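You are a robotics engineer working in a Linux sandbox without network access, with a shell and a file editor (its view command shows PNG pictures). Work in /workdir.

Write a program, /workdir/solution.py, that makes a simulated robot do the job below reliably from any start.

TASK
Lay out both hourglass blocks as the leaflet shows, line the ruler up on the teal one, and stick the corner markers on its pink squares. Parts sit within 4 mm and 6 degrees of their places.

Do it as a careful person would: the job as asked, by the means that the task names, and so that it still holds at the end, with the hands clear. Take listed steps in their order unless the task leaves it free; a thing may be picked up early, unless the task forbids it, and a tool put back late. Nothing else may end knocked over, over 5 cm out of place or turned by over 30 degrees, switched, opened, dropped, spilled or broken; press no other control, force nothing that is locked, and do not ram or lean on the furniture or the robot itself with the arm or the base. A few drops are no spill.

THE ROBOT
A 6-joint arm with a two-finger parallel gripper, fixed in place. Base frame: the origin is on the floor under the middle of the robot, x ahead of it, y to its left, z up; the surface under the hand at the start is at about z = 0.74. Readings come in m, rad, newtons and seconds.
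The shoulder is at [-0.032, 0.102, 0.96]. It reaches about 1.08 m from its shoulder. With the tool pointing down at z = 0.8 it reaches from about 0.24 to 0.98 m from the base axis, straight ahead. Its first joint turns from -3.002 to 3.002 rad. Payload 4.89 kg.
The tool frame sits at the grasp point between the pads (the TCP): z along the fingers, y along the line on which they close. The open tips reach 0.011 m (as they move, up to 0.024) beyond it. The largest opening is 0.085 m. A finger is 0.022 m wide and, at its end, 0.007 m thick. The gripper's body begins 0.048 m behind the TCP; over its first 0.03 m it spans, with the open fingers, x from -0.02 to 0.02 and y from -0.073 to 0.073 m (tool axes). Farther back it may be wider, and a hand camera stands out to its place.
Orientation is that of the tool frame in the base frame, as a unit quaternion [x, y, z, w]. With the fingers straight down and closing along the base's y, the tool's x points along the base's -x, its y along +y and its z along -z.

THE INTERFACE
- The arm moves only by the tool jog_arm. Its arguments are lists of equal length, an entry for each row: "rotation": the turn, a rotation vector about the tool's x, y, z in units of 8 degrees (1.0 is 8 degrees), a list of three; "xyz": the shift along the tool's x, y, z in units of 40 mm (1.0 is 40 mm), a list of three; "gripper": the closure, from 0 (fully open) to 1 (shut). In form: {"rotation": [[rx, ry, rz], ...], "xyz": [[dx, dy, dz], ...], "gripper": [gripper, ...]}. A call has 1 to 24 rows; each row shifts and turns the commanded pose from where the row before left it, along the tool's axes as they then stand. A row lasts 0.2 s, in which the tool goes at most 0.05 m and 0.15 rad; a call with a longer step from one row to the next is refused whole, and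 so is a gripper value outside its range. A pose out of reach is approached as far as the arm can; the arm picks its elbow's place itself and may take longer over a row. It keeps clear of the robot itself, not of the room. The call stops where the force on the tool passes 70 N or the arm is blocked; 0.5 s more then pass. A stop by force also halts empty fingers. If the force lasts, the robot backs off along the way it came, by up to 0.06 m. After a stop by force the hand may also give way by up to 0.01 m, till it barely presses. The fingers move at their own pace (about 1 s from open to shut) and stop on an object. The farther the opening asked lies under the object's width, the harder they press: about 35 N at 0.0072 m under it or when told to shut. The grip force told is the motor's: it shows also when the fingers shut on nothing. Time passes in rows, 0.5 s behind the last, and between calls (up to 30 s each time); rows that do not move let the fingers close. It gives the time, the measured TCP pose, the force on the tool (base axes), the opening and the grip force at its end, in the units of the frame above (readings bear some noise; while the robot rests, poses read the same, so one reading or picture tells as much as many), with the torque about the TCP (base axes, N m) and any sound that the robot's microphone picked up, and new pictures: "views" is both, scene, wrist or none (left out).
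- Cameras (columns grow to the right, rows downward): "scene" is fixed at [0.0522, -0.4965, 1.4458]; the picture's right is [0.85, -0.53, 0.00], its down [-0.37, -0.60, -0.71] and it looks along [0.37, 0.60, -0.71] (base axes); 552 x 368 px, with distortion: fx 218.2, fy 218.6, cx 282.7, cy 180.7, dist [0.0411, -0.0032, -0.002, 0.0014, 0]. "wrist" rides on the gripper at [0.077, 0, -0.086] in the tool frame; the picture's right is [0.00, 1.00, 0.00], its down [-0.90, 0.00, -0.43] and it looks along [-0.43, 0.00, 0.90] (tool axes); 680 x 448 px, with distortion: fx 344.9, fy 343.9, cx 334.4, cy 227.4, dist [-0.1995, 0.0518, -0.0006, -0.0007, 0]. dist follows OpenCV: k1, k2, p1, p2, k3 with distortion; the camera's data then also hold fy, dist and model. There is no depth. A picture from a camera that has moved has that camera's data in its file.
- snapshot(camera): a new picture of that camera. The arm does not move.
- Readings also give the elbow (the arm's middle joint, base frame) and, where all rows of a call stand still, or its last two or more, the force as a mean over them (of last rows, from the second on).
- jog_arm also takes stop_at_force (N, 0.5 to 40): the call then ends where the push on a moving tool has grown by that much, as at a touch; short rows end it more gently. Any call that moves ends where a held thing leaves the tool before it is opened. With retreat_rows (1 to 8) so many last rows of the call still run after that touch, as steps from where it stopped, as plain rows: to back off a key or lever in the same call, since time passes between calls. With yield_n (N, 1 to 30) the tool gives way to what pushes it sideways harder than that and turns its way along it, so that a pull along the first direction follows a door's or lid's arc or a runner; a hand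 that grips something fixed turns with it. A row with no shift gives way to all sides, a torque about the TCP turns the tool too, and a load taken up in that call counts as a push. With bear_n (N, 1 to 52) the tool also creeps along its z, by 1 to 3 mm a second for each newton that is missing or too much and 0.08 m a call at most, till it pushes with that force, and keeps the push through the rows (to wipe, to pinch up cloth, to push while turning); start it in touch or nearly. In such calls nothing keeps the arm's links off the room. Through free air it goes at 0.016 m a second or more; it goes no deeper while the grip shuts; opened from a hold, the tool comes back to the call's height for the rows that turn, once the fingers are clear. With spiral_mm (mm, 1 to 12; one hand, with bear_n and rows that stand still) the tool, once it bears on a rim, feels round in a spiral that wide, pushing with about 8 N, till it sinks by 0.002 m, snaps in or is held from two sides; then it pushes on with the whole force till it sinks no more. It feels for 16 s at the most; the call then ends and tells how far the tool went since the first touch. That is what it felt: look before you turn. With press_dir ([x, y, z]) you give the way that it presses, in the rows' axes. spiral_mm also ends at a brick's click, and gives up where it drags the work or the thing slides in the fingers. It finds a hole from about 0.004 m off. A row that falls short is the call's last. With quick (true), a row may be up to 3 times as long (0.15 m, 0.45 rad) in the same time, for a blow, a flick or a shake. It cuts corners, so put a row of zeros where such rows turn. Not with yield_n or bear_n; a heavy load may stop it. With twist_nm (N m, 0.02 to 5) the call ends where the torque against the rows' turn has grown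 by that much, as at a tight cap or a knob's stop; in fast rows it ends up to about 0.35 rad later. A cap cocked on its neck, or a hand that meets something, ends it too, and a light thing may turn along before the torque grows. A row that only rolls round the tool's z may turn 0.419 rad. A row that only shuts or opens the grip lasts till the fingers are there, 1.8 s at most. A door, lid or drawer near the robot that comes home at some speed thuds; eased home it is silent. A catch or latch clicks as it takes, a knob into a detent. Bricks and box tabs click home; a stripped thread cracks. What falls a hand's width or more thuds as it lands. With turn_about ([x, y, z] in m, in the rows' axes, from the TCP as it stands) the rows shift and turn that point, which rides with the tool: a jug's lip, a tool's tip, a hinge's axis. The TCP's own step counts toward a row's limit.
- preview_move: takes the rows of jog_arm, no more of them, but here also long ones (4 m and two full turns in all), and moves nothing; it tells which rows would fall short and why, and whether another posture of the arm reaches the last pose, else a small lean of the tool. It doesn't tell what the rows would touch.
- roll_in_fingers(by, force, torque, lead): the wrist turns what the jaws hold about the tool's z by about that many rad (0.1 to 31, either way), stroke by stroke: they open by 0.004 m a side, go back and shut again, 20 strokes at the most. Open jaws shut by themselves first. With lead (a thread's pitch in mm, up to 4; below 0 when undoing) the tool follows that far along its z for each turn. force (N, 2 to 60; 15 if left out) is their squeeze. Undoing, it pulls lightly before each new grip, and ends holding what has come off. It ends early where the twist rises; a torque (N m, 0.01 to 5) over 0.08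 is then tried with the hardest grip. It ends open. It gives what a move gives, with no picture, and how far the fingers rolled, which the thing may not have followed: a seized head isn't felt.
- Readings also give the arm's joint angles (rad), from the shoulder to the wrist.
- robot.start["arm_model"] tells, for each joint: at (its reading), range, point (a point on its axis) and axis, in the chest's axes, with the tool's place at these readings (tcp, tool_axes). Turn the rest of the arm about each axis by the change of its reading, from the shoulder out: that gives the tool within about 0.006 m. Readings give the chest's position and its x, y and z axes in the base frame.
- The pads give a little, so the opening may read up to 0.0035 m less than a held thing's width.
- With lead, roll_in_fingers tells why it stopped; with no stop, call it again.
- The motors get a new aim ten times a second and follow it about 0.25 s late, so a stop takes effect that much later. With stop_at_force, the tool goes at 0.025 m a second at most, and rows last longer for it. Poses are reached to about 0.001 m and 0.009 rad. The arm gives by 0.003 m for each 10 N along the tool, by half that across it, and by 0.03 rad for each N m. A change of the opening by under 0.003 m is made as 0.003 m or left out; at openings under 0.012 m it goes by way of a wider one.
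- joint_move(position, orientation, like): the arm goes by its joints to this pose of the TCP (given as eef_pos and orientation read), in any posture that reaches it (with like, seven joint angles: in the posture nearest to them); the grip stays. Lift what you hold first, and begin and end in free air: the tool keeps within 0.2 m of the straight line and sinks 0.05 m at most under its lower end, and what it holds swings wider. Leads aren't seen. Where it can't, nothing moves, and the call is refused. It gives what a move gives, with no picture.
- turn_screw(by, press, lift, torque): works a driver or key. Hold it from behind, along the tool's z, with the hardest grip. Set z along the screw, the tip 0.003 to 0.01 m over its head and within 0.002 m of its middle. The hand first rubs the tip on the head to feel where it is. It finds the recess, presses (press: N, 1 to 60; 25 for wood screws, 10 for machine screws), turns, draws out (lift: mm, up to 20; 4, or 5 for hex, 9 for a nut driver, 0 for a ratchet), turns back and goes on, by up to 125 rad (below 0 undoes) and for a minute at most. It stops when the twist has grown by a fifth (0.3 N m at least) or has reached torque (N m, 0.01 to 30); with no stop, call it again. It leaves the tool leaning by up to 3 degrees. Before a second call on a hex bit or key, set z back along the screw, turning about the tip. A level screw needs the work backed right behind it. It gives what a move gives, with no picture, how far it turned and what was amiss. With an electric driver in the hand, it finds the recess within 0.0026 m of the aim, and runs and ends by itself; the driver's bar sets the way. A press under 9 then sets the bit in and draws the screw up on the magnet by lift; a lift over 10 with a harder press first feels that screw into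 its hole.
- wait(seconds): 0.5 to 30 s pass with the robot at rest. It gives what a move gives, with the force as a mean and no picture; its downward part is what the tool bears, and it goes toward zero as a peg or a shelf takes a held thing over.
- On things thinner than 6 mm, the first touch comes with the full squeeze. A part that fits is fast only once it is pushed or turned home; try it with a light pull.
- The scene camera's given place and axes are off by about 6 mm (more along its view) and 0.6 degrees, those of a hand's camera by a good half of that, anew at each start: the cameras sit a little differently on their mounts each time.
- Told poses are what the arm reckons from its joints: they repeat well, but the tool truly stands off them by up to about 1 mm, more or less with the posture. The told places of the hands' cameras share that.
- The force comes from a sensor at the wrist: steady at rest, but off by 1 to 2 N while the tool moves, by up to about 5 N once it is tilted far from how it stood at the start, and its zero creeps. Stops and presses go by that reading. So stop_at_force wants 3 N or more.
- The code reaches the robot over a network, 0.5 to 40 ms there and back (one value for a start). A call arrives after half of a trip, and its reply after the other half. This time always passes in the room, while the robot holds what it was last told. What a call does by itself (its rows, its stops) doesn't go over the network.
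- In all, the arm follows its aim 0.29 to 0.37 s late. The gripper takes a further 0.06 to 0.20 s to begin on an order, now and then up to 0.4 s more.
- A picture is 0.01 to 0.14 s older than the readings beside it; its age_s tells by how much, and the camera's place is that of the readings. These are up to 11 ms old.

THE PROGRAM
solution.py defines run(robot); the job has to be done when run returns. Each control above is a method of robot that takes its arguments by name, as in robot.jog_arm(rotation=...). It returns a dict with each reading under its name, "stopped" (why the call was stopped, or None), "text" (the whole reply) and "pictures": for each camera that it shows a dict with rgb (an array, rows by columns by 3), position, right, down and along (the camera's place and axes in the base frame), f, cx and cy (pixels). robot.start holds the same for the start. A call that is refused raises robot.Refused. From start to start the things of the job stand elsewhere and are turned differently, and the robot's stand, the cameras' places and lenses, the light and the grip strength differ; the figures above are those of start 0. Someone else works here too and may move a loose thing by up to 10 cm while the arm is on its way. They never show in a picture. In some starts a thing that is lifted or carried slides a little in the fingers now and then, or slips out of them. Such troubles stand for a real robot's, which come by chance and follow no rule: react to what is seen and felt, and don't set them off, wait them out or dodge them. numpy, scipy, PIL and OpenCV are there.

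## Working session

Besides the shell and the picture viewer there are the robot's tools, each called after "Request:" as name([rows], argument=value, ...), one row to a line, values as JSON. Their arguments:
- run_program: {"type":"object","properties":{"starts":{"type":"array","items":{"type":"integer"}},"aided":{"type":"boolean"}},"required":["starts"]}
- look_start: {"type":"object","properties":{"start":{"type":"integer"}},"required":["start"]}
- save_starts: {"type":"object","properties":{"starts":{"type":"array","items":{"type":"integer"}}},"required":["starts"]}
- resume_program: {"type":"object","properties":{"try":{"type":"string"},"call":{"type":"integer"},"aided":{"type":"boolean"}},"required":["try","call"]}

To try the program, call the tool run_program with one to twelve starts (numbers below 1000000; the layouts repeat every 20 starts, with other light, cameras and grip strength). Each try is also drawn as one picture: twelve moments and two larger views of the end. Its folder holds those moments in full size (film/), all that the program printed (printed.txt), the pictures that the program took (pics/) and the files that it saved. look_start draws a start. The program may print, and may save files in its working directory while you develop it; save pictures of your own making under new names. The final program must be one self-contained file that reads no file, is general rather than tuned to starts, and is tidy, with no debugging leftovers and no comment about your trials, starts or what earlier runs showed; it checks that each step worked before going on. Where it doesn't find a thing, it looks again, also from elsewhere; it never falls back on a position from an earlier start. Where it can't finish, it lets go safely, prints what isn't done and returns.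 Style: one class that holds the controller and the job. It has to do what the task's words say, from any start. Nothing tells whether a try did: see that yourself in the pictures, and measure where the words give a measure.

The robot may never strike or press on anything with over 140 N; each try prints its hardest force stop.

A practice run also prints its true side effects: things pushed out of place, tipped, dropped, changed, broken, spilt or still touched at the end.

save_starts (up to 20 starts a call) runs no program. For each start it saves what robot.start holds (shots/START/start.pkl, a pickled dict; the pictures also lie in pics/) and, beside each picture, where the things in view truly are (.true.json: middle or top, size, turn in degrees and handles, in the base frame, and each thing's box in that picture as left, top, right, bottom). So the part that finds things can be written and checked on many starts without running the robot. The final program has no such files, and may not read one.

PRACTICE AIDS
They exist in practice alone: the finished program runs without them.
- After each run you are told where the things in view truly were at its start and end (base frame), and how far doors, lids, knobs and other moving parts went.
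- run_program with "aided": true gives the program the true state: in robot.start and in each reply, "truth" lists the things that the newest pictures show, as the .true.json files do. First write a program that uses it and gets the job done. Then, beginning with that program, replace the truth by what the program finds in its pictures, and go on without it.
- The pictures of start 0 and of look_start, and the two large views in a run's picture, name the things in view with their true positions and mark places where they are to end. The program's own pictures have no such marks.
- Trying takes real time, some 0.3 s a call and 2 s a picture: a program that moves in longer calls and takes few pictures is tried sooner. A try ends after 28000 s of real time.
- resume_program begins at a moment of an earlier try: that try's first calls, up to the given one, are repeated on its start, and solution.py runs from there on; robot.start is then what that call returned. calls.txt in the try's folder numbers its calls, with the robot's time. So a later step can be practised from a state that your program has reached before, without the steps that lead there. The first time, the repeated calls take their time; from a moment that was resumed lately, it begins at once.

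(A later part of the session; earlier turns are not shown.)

View /workdir/tmp/m_wrist0.png

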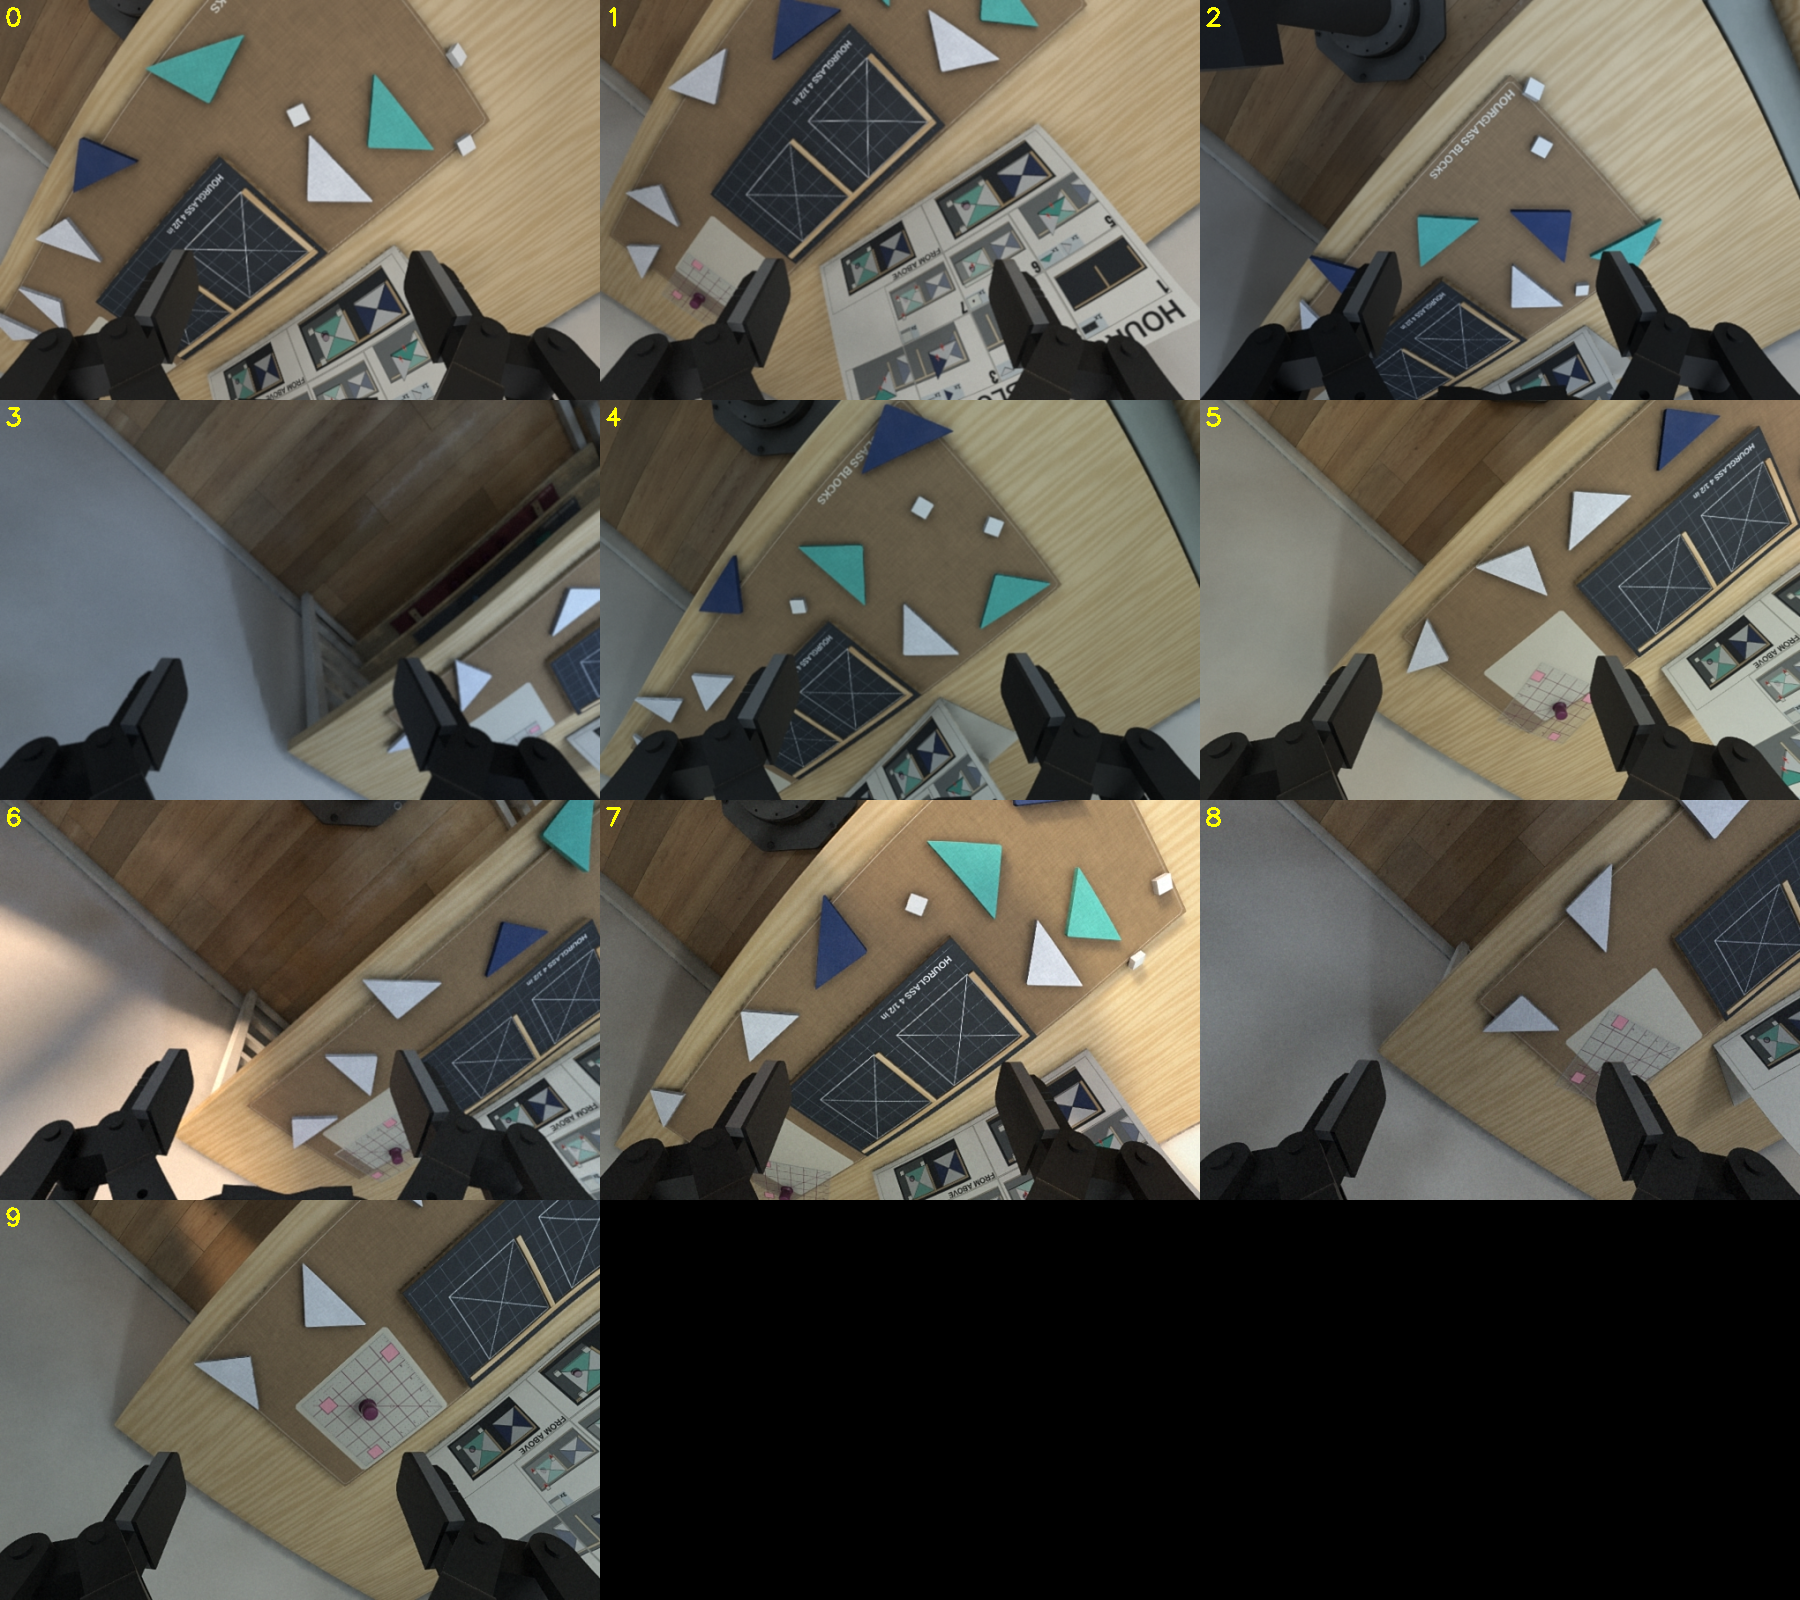

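View /workdir/tmp/m_wrist1.png

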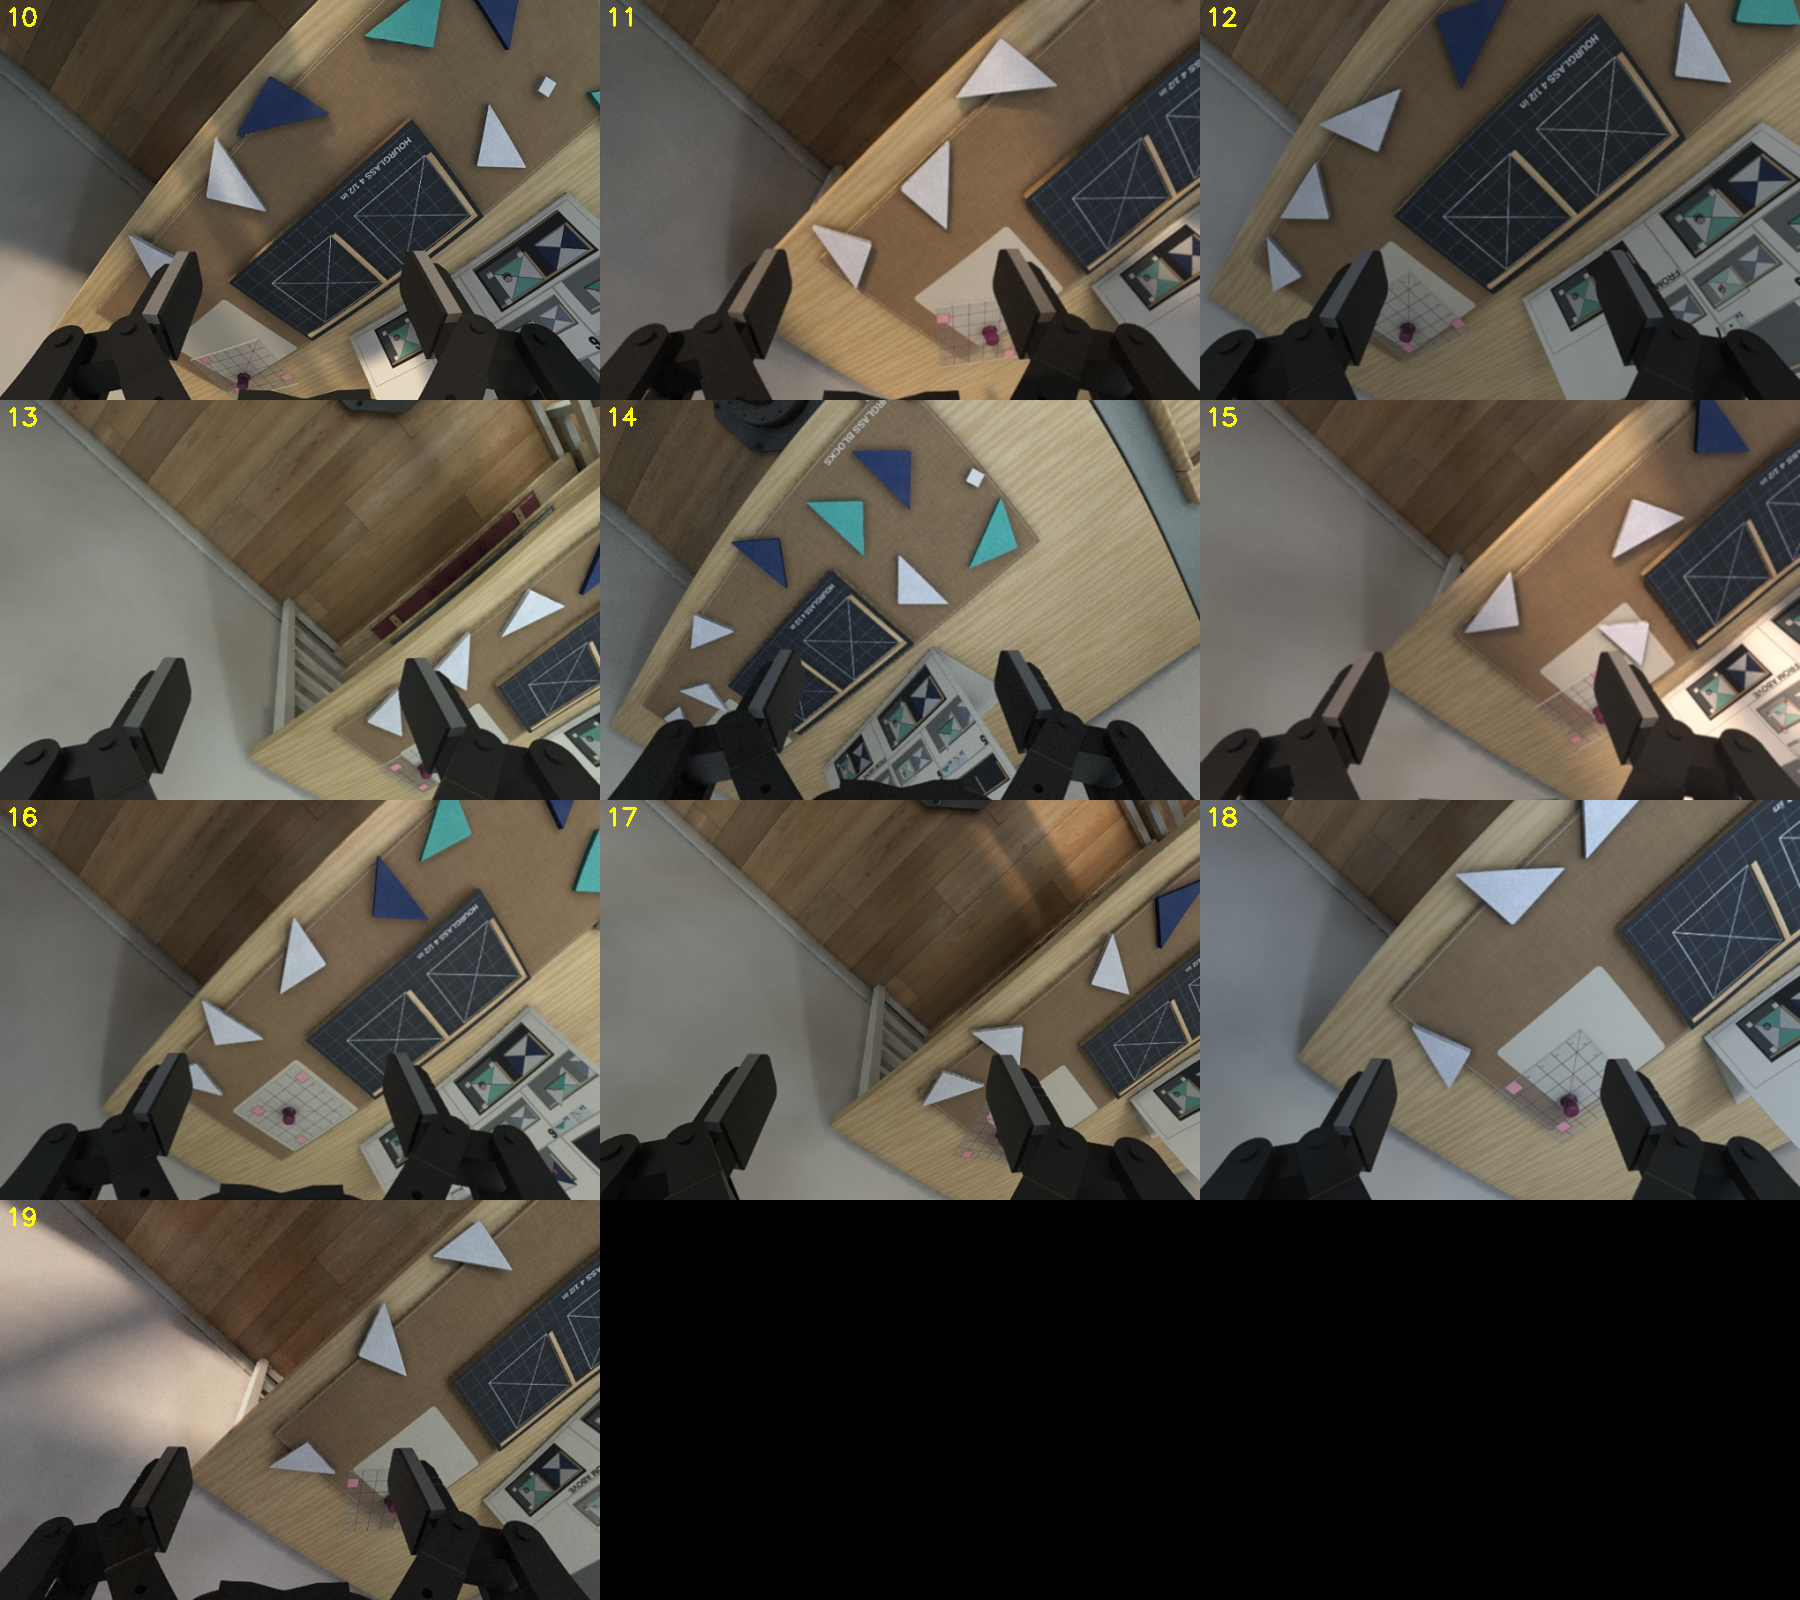

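View /workdir/tmp/m_scene0.png

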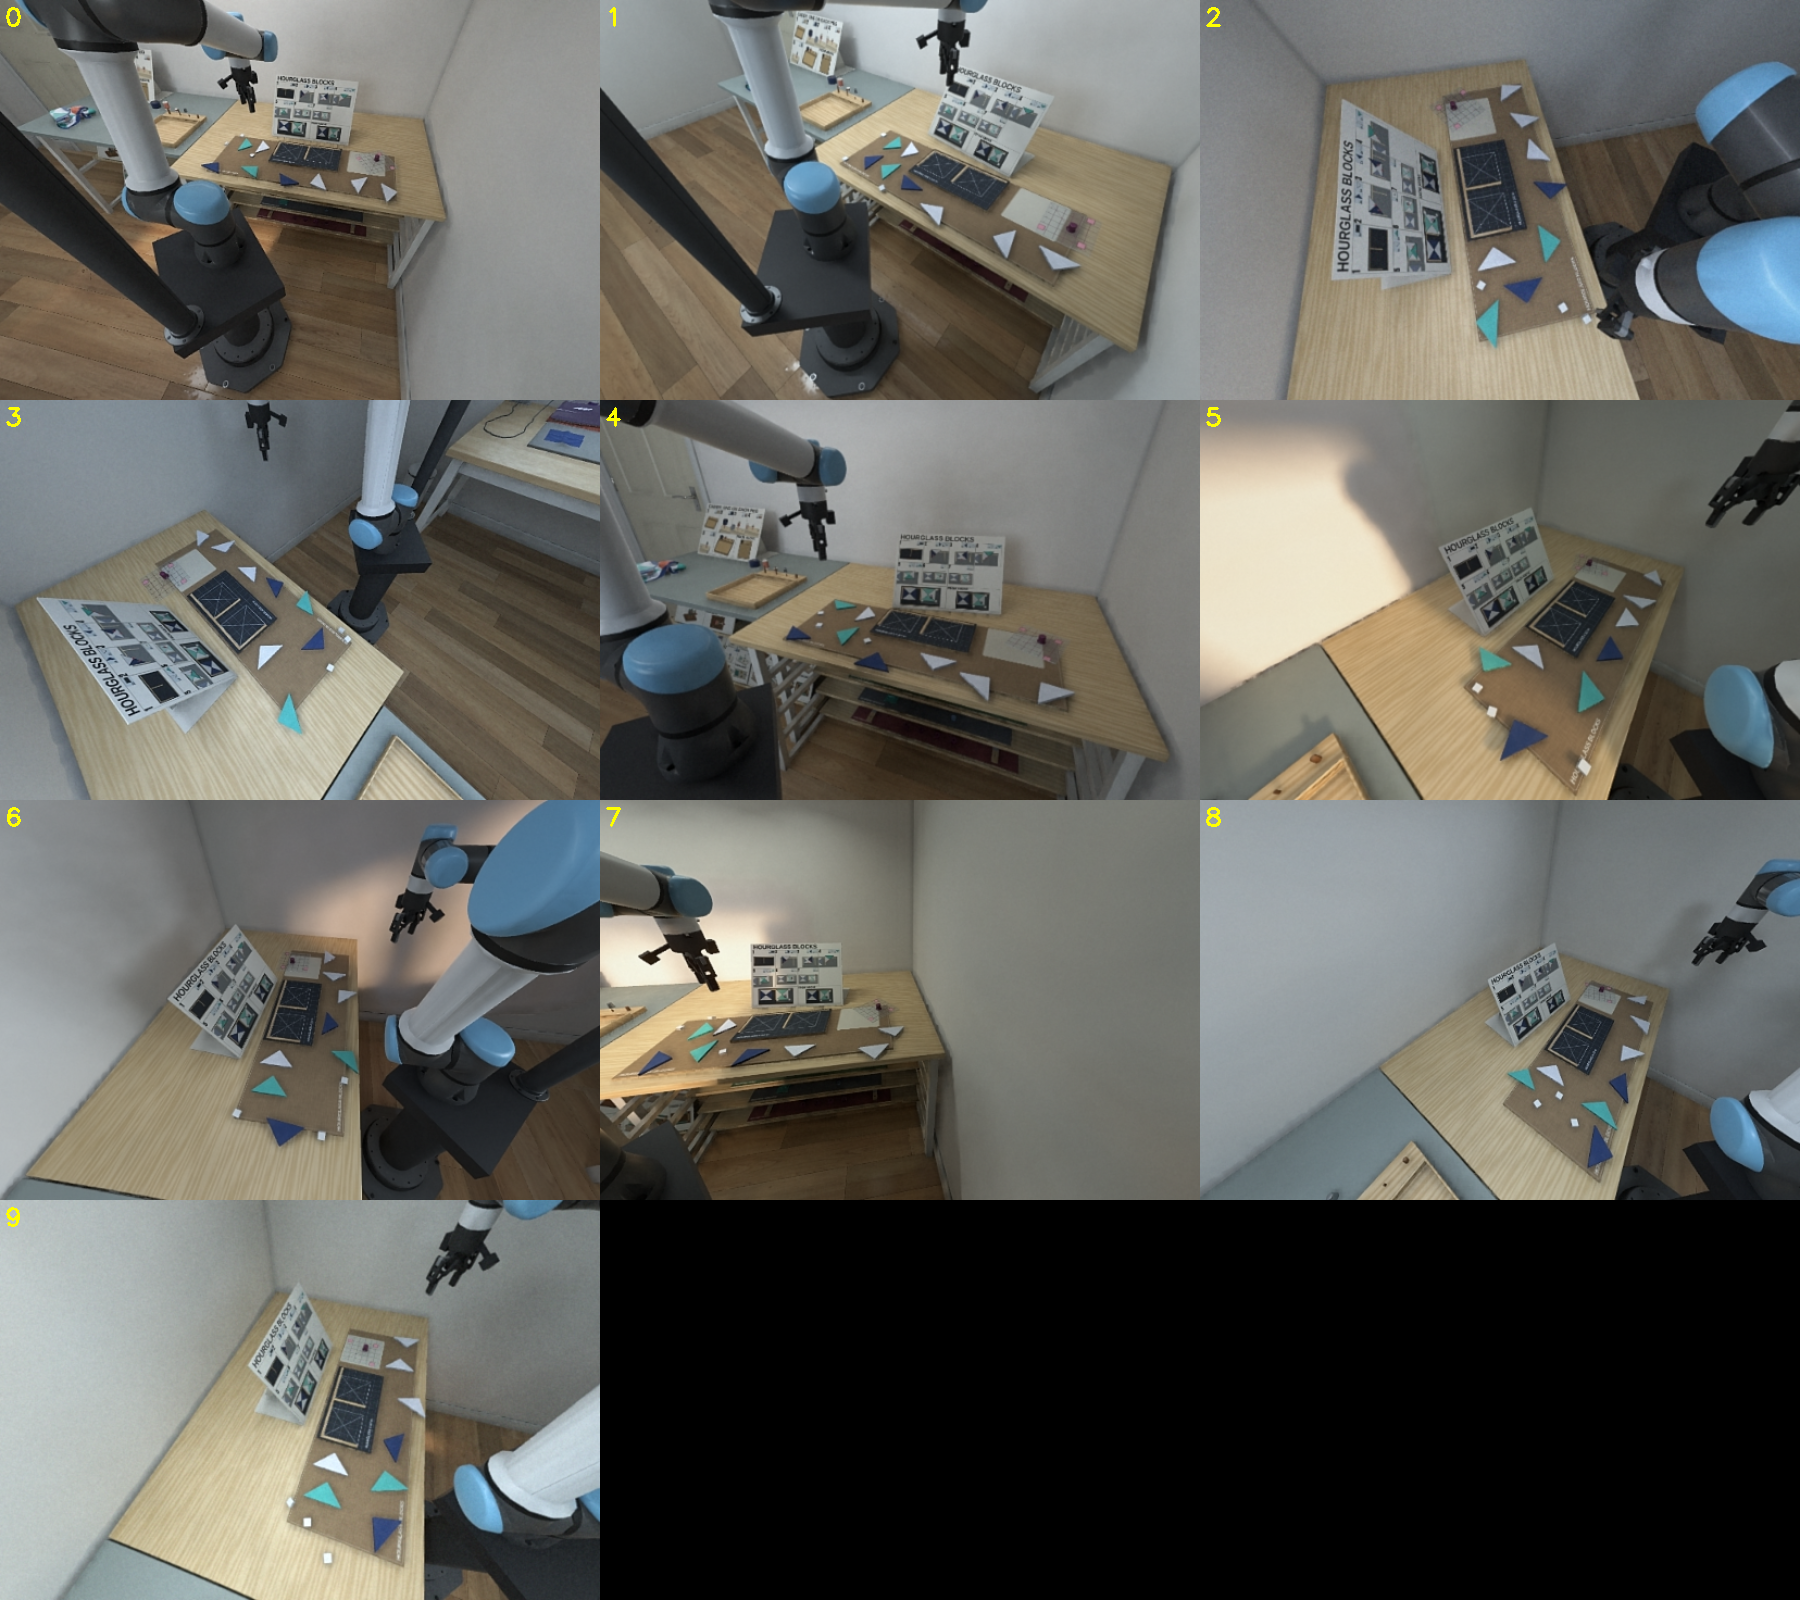

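```bash
cd /workdir; cat > solution.py <<'E'
import numpy as np, cv2, pickle
from scipy.spatial.transform import Rotation as Rot
def run(robot):
    st={'r':robot.start}
    T={}
    for t in robot.start['truth']:
        print(t)
        T.setdefault(t['name'],[]).append(t)
    def pose():
        r=st['r']; return np.array(r['eef_pos']),Rot.from_quat(r['orientation']).as_matrix()
    def go(p,R,g=0.0,views='none'):
        p0,R0=pose()
        rv=Rot.from_matrix(R0.T@R).as_rotvec()
        n=int(max(1,np.ceil(np.linalg.norm(p-p0)/0.04),np.ceil(np.linalg.norm(rv)/0.13)))
        rows=[];Rc=R0
        for i in range(n):
            rows.append((Rc.T@(p-p0)/n/0.04,rv/n/np.radians(8)))
            Rc=Rc@Rot.from_rotvec(rv/n).as_matrix()
        for k in range(0,n,24):
            rr=rows[k:k+24]
            st['r']=robot.jog_arm(xyz=[list(map(float,a)) for a,b in rr],rotation=[list(map(float,b)) for a,b in rr],gripper=[g]*len(rr),views=views)
        p1,R1=pose()
        print('go',np.round(p,4),'err',np.round((p1-p)*1000,1),np.round(np.degrees(Rot.from_matrix(R.T@R1).as_rotvec()),2),st['r']['stopped'])
    def down(yaw,pitch=0):
        # yaw: direction of tool -x
        R=Rot.from_euler('z',yaw).as_matrix()@np.diag([-1.,1,-1])
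        return R@Rot.from_euler('y',pitch).as_matrix()
    pics=[]
    def snap():
        r=robot.snapshot(camera='wrist'); pics.append(r); print(r['text'])
    def camgo(c,R):
        go(c-R@np.array([0.077,0,-0.086]),R)
    b=T['gridded layout board'][0]; c=np.array(b['centre']); yaw=np.radians(b['yaw'])
    u=np.array([np.cos(yaw),np.sin(yaw),0]); v=np.array([-u[1],u[0],0]); z=np.array([0,0,1.])
    L=np.array(T['hourglass blocks leaflet'][0]['centre'])
    p,R=pose(); go(np.array([p[0],p[1],1.08]),R)
    R=down(yaw+np.pi/2,np.radians(-30))
    print(R@np.array([-.43,0,.9]))
    camgo(L-v*0.27+z*0.17,R); snap()
    for du in (-0.12,0,0.12):
        camgo(L-v*0.19+z*0.14+u*du,R); snap()
    for du in (0.12,0,-0.12):
        camgo(L-v*0.23+z*0.05+u*du,R); snap()
    R=down(yaw+np.pi/2,np.radians(25))
    camgo(c-v*0.05+z*0.3,R); snap()
    R=down(yaw+np.pi/2,np.radians(0))
    camgo(c-v*0.1+z*0.2,R); snap()
    camgo(c-v*0.1+z*0.16+u*0.07,R); snap()
    r=np.array(T['knobbed square ruler'][0]['centre'])
    camgo(r-v*0.08+z*0.22,R); snap()
    camgo(r-v*0.07+z*0.15,R); snap()
    pickle.dump(pics,open('pics.pkl','wb'))
E
```

```text
(no output)
```

Request:
run_program(starts=[0], aided=true)

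```text
start 0: the program ran to its end; ended at 22 s after 25 calls; force stops 0; side effects: none; picture: runs/003_start0/film.png
truly, at the start (base frame, m): gridded layout board middle [0.573, 0.322, 0.756], turned -45.0 degrees; white triangle patch middle [0.43, 0.494, 0.752], turned 45.0 degrees; navy triangle patch middle [0.169, 0.478, 0.752], turned 117.0 degrees; white triangle patch middle [0.731, -0.08, 0.752], turned 57.0 degrees; navy triangle patch middle [0.395, 0.21, 0.752], turned -69.0 degrees; teal triangle patch middle [0.364, 0.56, 0.752], turned 45.0 degrees; white triangle patch middle [0.653, 0.038, 0.752], turned -152.0 degrees; teal triangle patch middle [0.31, 0.36, 0.752], turned 104.0 degrees; white triangle patch middle [0.506, 0.134, 0.752], turned -108.0 degrees; knobbed square ruler middle [0.834, 0.111, 0.761], turned 76.0 degrees; white corner marker middle [0.35, 0.462, 0.752], turned 117.0 degrees; white corner marker middle [0.377, 0.658, 0.752], turned -144.0 degrees; white corner marker middle [0.28, 0.632, 0.749], turned -45.0 degrees; brown project board middle [0.535, 0.283, 0.744], turned -45.0 degrees; hourglass blocks leaflet middle [0.735, 0.512, 0.873], turned -45.0 degrees
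truly, at the end (base frame, m): gridded layout board middle [0.573, 0.322, 0.756], turned -45.0 degrees; white triangle patch middle [0.43, 0.494, 0.752], turned 45.0 degrees; white triangle patch middle [0.731, -0.08, 0.752], turned 57.0 degrees; navy triangle patch middle [0.395, 0.21, 0.752], turned -69.0 degrees; teal triangle patch middle [0.364, 0.56, 0.752], turned 45.0 degrees; white triangle patch middle [0.653, 0.038, 0.752], turned -152.0 degrees; teal triangle patch middle [0.31, 0.36, 0.752], turned 104.0 degrees; white triangle patch middle [0.506, 0.134, 0.752], turned -108.0 degrees; knobbed square ruler middle [0.834, 0.111, 0.761], turned 76.0 degrees; brown project board middle [0.535, 0.283, 0.744], turned -45.0 degrees; hourglass blocks leaflet middle [0.735, 0.512, 0.873], turned -45.0 degrees
.56, 0.752], 'size': [0.11, 0.055, 0.008], 'yaw': 45.0, 'tilt': 0, 'foot_top_z': [0.748, 0.756]}
{'name': 'white triangle patch', 'centre': [0.653, 0.038, 0.752], 'size': [0.11, 0.055, 0.008], 'yaw': -152.0, 'tilt': 0, 'foot_top_z': [0.748, 0.756]}
{'name': 'teal triangle patch', 'centre': [0.31, 0.36, 0.752], 'size': [0.11, 0.055, 0.008], 'yaw': 104.0, 'tilt': 0, 'foot_top_z': [0.748, 0.756]}
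{'name': 'white triangle patch', 'centre': [0.506, 0.134, 0.752], 'size': [0.11, 0.055, 0.008], 'yaw': -108.0, 'tilt': 0, 'foot_top_z': [0.748, 0.756]}
{'name': 'knobbed square ruler', 'centre': [0.834, 0.111, 0.761], 'size': [0.152, 0.152, 0.027], 'yaw': 76.0, 'tilt': 0, 'foot_top_z': [0.748, 0.775]}
{'name': 'white corner marker', 'centre': [0.35, 0.462, 0.752], 'size': [0.019, 0.019, 0.009], 'yaw': 117.0, 'tilt': 0, 'foot_top_z': [0.748, 0.757]}
{'name': 'white corner marker', 'centre': [0.377, 0.658, 0.752], 'size': [0.019, 0.019, 0.009], 'yaw': -144.0, 'tilt': 0, 'foot_top_z': [0.748, 0.757]}
{'name': 'white corner marker', 'centre': [0.28, 0.632, 0.749], 'size': [0.019, 0.019, 0.009], 'yaw': -45.0, 'tilt': 33, 'foot_top_z': [0.74, 0.758]}
{'name': 'brown project board', 'centre': [0.535, 0.283, 0.744], 'size': [0.84, 0.31, 0.008], 'yaw': -45.0, 'tilt': 0, 'foot_top_z': [0.74, 0.748]}
{'name': 'hourglass blocks leaflet', 'centre': [0.735, 0.512, 0.873], 'size': [0.42, 0.193, 0.265], 'yaw': -45.0, 'tilt': 0, 'foot_top_z': [0.74, 1.005]}
go [0.3709 0.4611 1.08  ] err [-0.3  0.   0.7] [ 0.   -0.11  0.  ] None
[ 0.5815182   0.5815182  -0.56442286]
go [0.6216 0.3986 1.007 ] err [ 0.4 -0.7 -1.4] [-0.01  0.01 -0.05] None
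taken
go [0.5934 0.5401 0.977 ] err [-0.9  1.   0.4] [-0.05  0.14  0.  ] None
taken
go [0.6782 0.4552 0.977 ] err [ 0.4 -0.8  0.1] [-0.15  0.09  0.03] None
taken
go [0.7631 0.3704 0.977 ] err [-0.1  0.  -0.1] [-0.16  0.07 -0.01] None
taken
go [0.7348 0.3421 0.887 ] err [ 0.1 -0.2  0.2] [ 0.66 -0.24  0.14] None
taken
go [0.6499 0.4269 0.887 ] err [-1.3  0.1  0.2] [ 0.09  0.05 -0.08] None
taken
go [0.5651 0.5118 0.887 ] err [ 1.1 -0.5  0.6] [-0.27  0.14  0.17] None
taken
go [0.5613 0.3103 0.9455] err [ 0.3 -0.2 -0.8] [ 0.19 -0.06 -0.11] None
taken
go [0.5567 0.3057 0.87  ] err [-0.5  0.5  0.6] [-0.26  0.02 -0.03] None
taken
go [0.6062 0.2562 0.83  ] err [ 0.7 -0.2  0.3] [-0.02 -0.26 -0.03] None
taken
go [0.8319 0.1089 0.895 ] err [-0.6  0.5 -0.2] [ 0.12  0.3  -0.03] None
taken
go [0.8389 0.1159 0.825 ] err [ 0.2  0.5 -0.6] [ 0.04 -0.11 -0.03] None
taken
```

```bash
cd /workdir; ls -R runs/003_start0 | head -80; cat runs/003_start0/calls.txt | cut -c1-200
```

```text
runs/003_start0:
calls.txt
film
film.png
pics
pics.pkl
printed.txt
solution.py

runs/003_start0/film:
00_0s.png
01_0s.png
02_5s.png
03_5s.png
04_10s.png
05_10s.png
06_16s.png
07_16s.png
08_22s.png
09_22s.png
10_22s.png
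11_22s.png

runs/003_start0/pics:
000_scene.json
000_scene.png
000_wrist.json
000_wrist.png
003_wrist.json
003_wrist.png
006_wrist.json
006_wrist.png
008_wrist.json
008_wrist.png
010_wrist.json
010_wrist.png
012_wrist.json
012_wrist.png
015_wrist.json
015_wrist.png
017_wrist.json
017_wrist.png
020_wrist.json
020_wrist.png
022_wrist.json
022_wrist.png
024_wrist.json
024_wrist.png
026_wrist.json
026_wrist.png
029_wrist.json
029_wrist.png
1 1.2 s jog_arm
2 3.5 s jog_arm
3 3.5 s snapshot
4 5.1 s jog_arm
5 5.1 s snapshot
6 6.7 s jog_arm
7 6.7 s snapshot
8 7.9 s jog_arm
9 7.9 s snapshot
10 9.1 s jog_arm
11 9.1 s snapshot
12 10.5 s jog_arm
13 10.5 s snapshot
14 12.5 s jog_arm
15 12.5 s snapshot
16 15.6 s jog_arm
17 15.6 s snapshot
18 17.0 s jog_arm
19 17.0 s snapshot
20 18.2 s jog_arm
21 18.2 s snapshot
22 20.5 s jog_arm
23 20.5 s snapshot
24 21.7 s jog_arm
25 21.7 s snapshot
```

View /workdir/runs/003_start0/film.png

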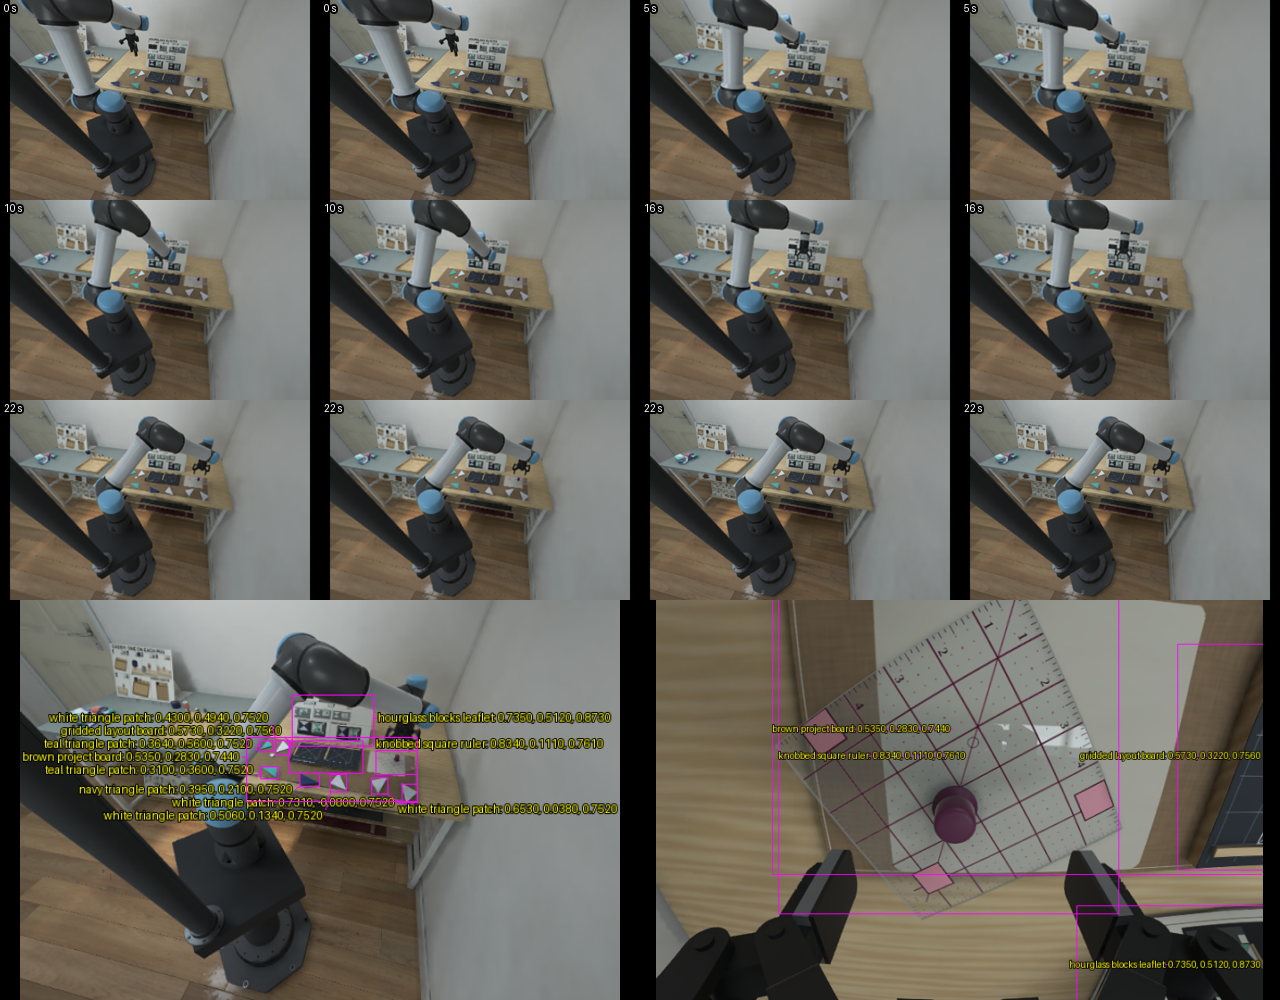

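```bash
cd /workdir; python3 -c "
import cv2,numpy as np
P='runs/003_start0/pics/'
def L(n,s=2): return cv2.resize(cv2.imread(P+'%03d_wrist.png'%n)[::-1,::-1],None,fx=s,fy=s,interpolation=cv2.INTER_CUBIC)
cv2.imwrite('tmp/a.png',L(3,2.2))
cv2.imwrite('tmp/b.png',np.vstack([np.hstack([L(6,1.4),L(10,1.4)]),np.hstack([L(17,1.4),L(12,1.4)])]))
"
```

```text
(no output)
```

View /workdir/tmp/a.png

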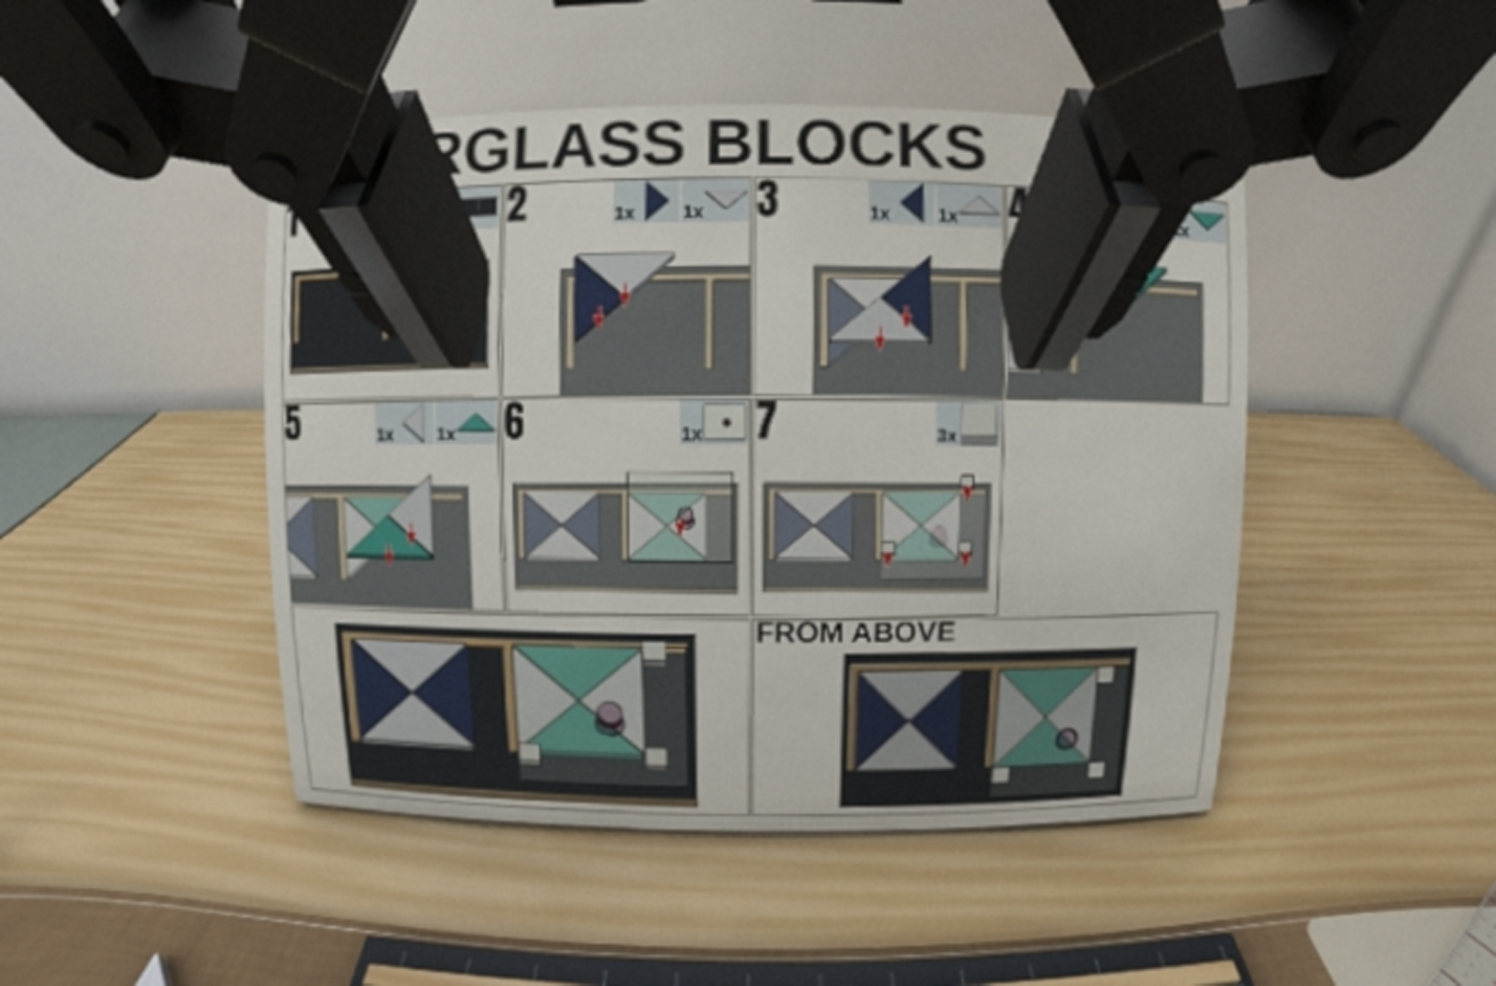

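View /workdir/tmp/b.png

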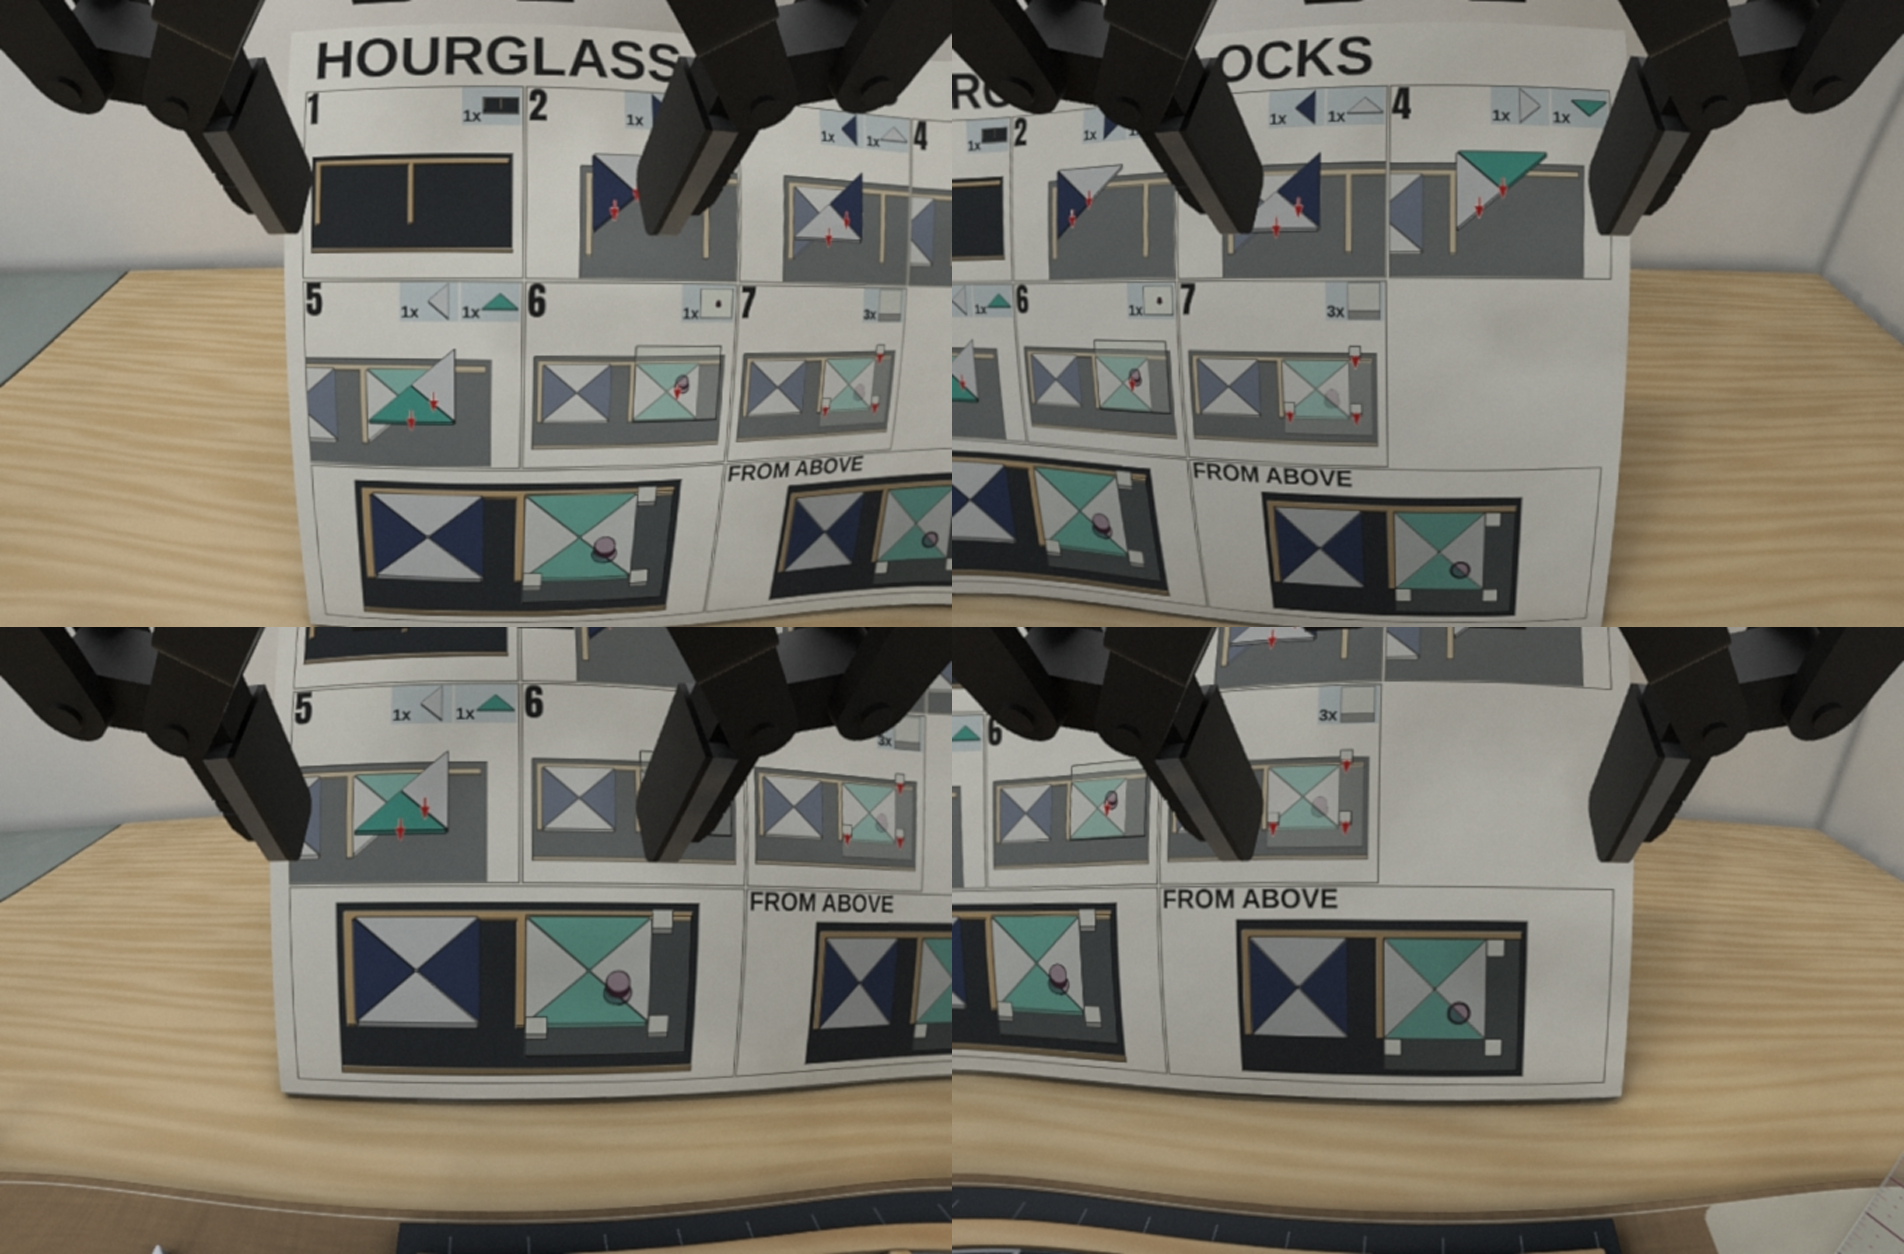

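```bash
cd /workdir; python3 -c "
import cv2,numpy as np
P='runs/003_start0/pics/'
def L(n,s=2): return cv2.resize(cv2.imread(P+'%03d_wrist.png'%n)[::-1,::-1],None,fx=s,fy=s,interpolation=cv2.INTER_CUBIC)
cv2.imwrite('tmp/b.png',np.vstack([np.hstack([L(20,1.4),L(22,1.4)]),np.hstack([L(24,1.4),L(26,1.4)])]))
"
cat > dev_util.py <<'E'
import numpy as np, cv2, json
def load(path):
    c=json.load(open(path.replace('.png','.json'))); c['rgb']=cv2.imread(path)[...,::-1].copy()
    for k in ('position','right','down','along','dist'): c[k]=np.array(c[k],float)
    return c
def project(c,P):
    d=P-c['position']; X=d@c['right'];Y=d@c['down'];Z=d@c['along']
    x=X/Z;y=Y/Z;r2=x*x+y*y;k1,k2,p1,p2,k3=c['dist']
    s=1+k1*r2+k2*r2*r2+k3*r2**3
    return np.stack([c['f']*(x*s+2*p1*x*y+p2*(r2+2*x*x))+c['cx'],c['fy']*(y*s+p1*(r2+2*y*y)+2*p2*x*y)+c['cy']],-1)
def ortho(c,centre,yaw,w,h,res,z):
    u=np.array([np.cos(yaw),np.sin(yaw),0]);v=np.array([-u[1],u[0],0])
    a=(np.arange(int(w/res))-int(w/res)/2)*res; b=-(np.arange(int(h/res))-int(h/res)/2)*res
    A,B=np.meshgrid(a,b)
    P=np.array([centre[0],centre[1],z])+A[...,None]*u+B[...,None]*v
    m=project(c,P).astype(np.float32)
    return cv2.remap(c['rgb'],m[...,0],m[...,1],cv2.INTER_CUBIC)
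E
python3 -c "
from dev_util import *
P='runs/003_start0/pics/'
a=ortho(load(P+'022_wrist.png'),[0.573,0.322],np.radians(-45),0.36,0.22,0.00025,0.756)
b=ortho(load(P+'029_wrist.png'),[0.834,0.111],np.radians(76),0.18,0.22,0.00025,0.751)
c=ortho(load(P+'026_wrist.png'),[0.834,0.111],np.radians(76),0.18,0.22,0.00025,0.751)
cv2.imwrite('tmp/a.png',np.vstack([a,np.hstack([b,c])])[...,::-1])
"
```

```text
(no output)
```

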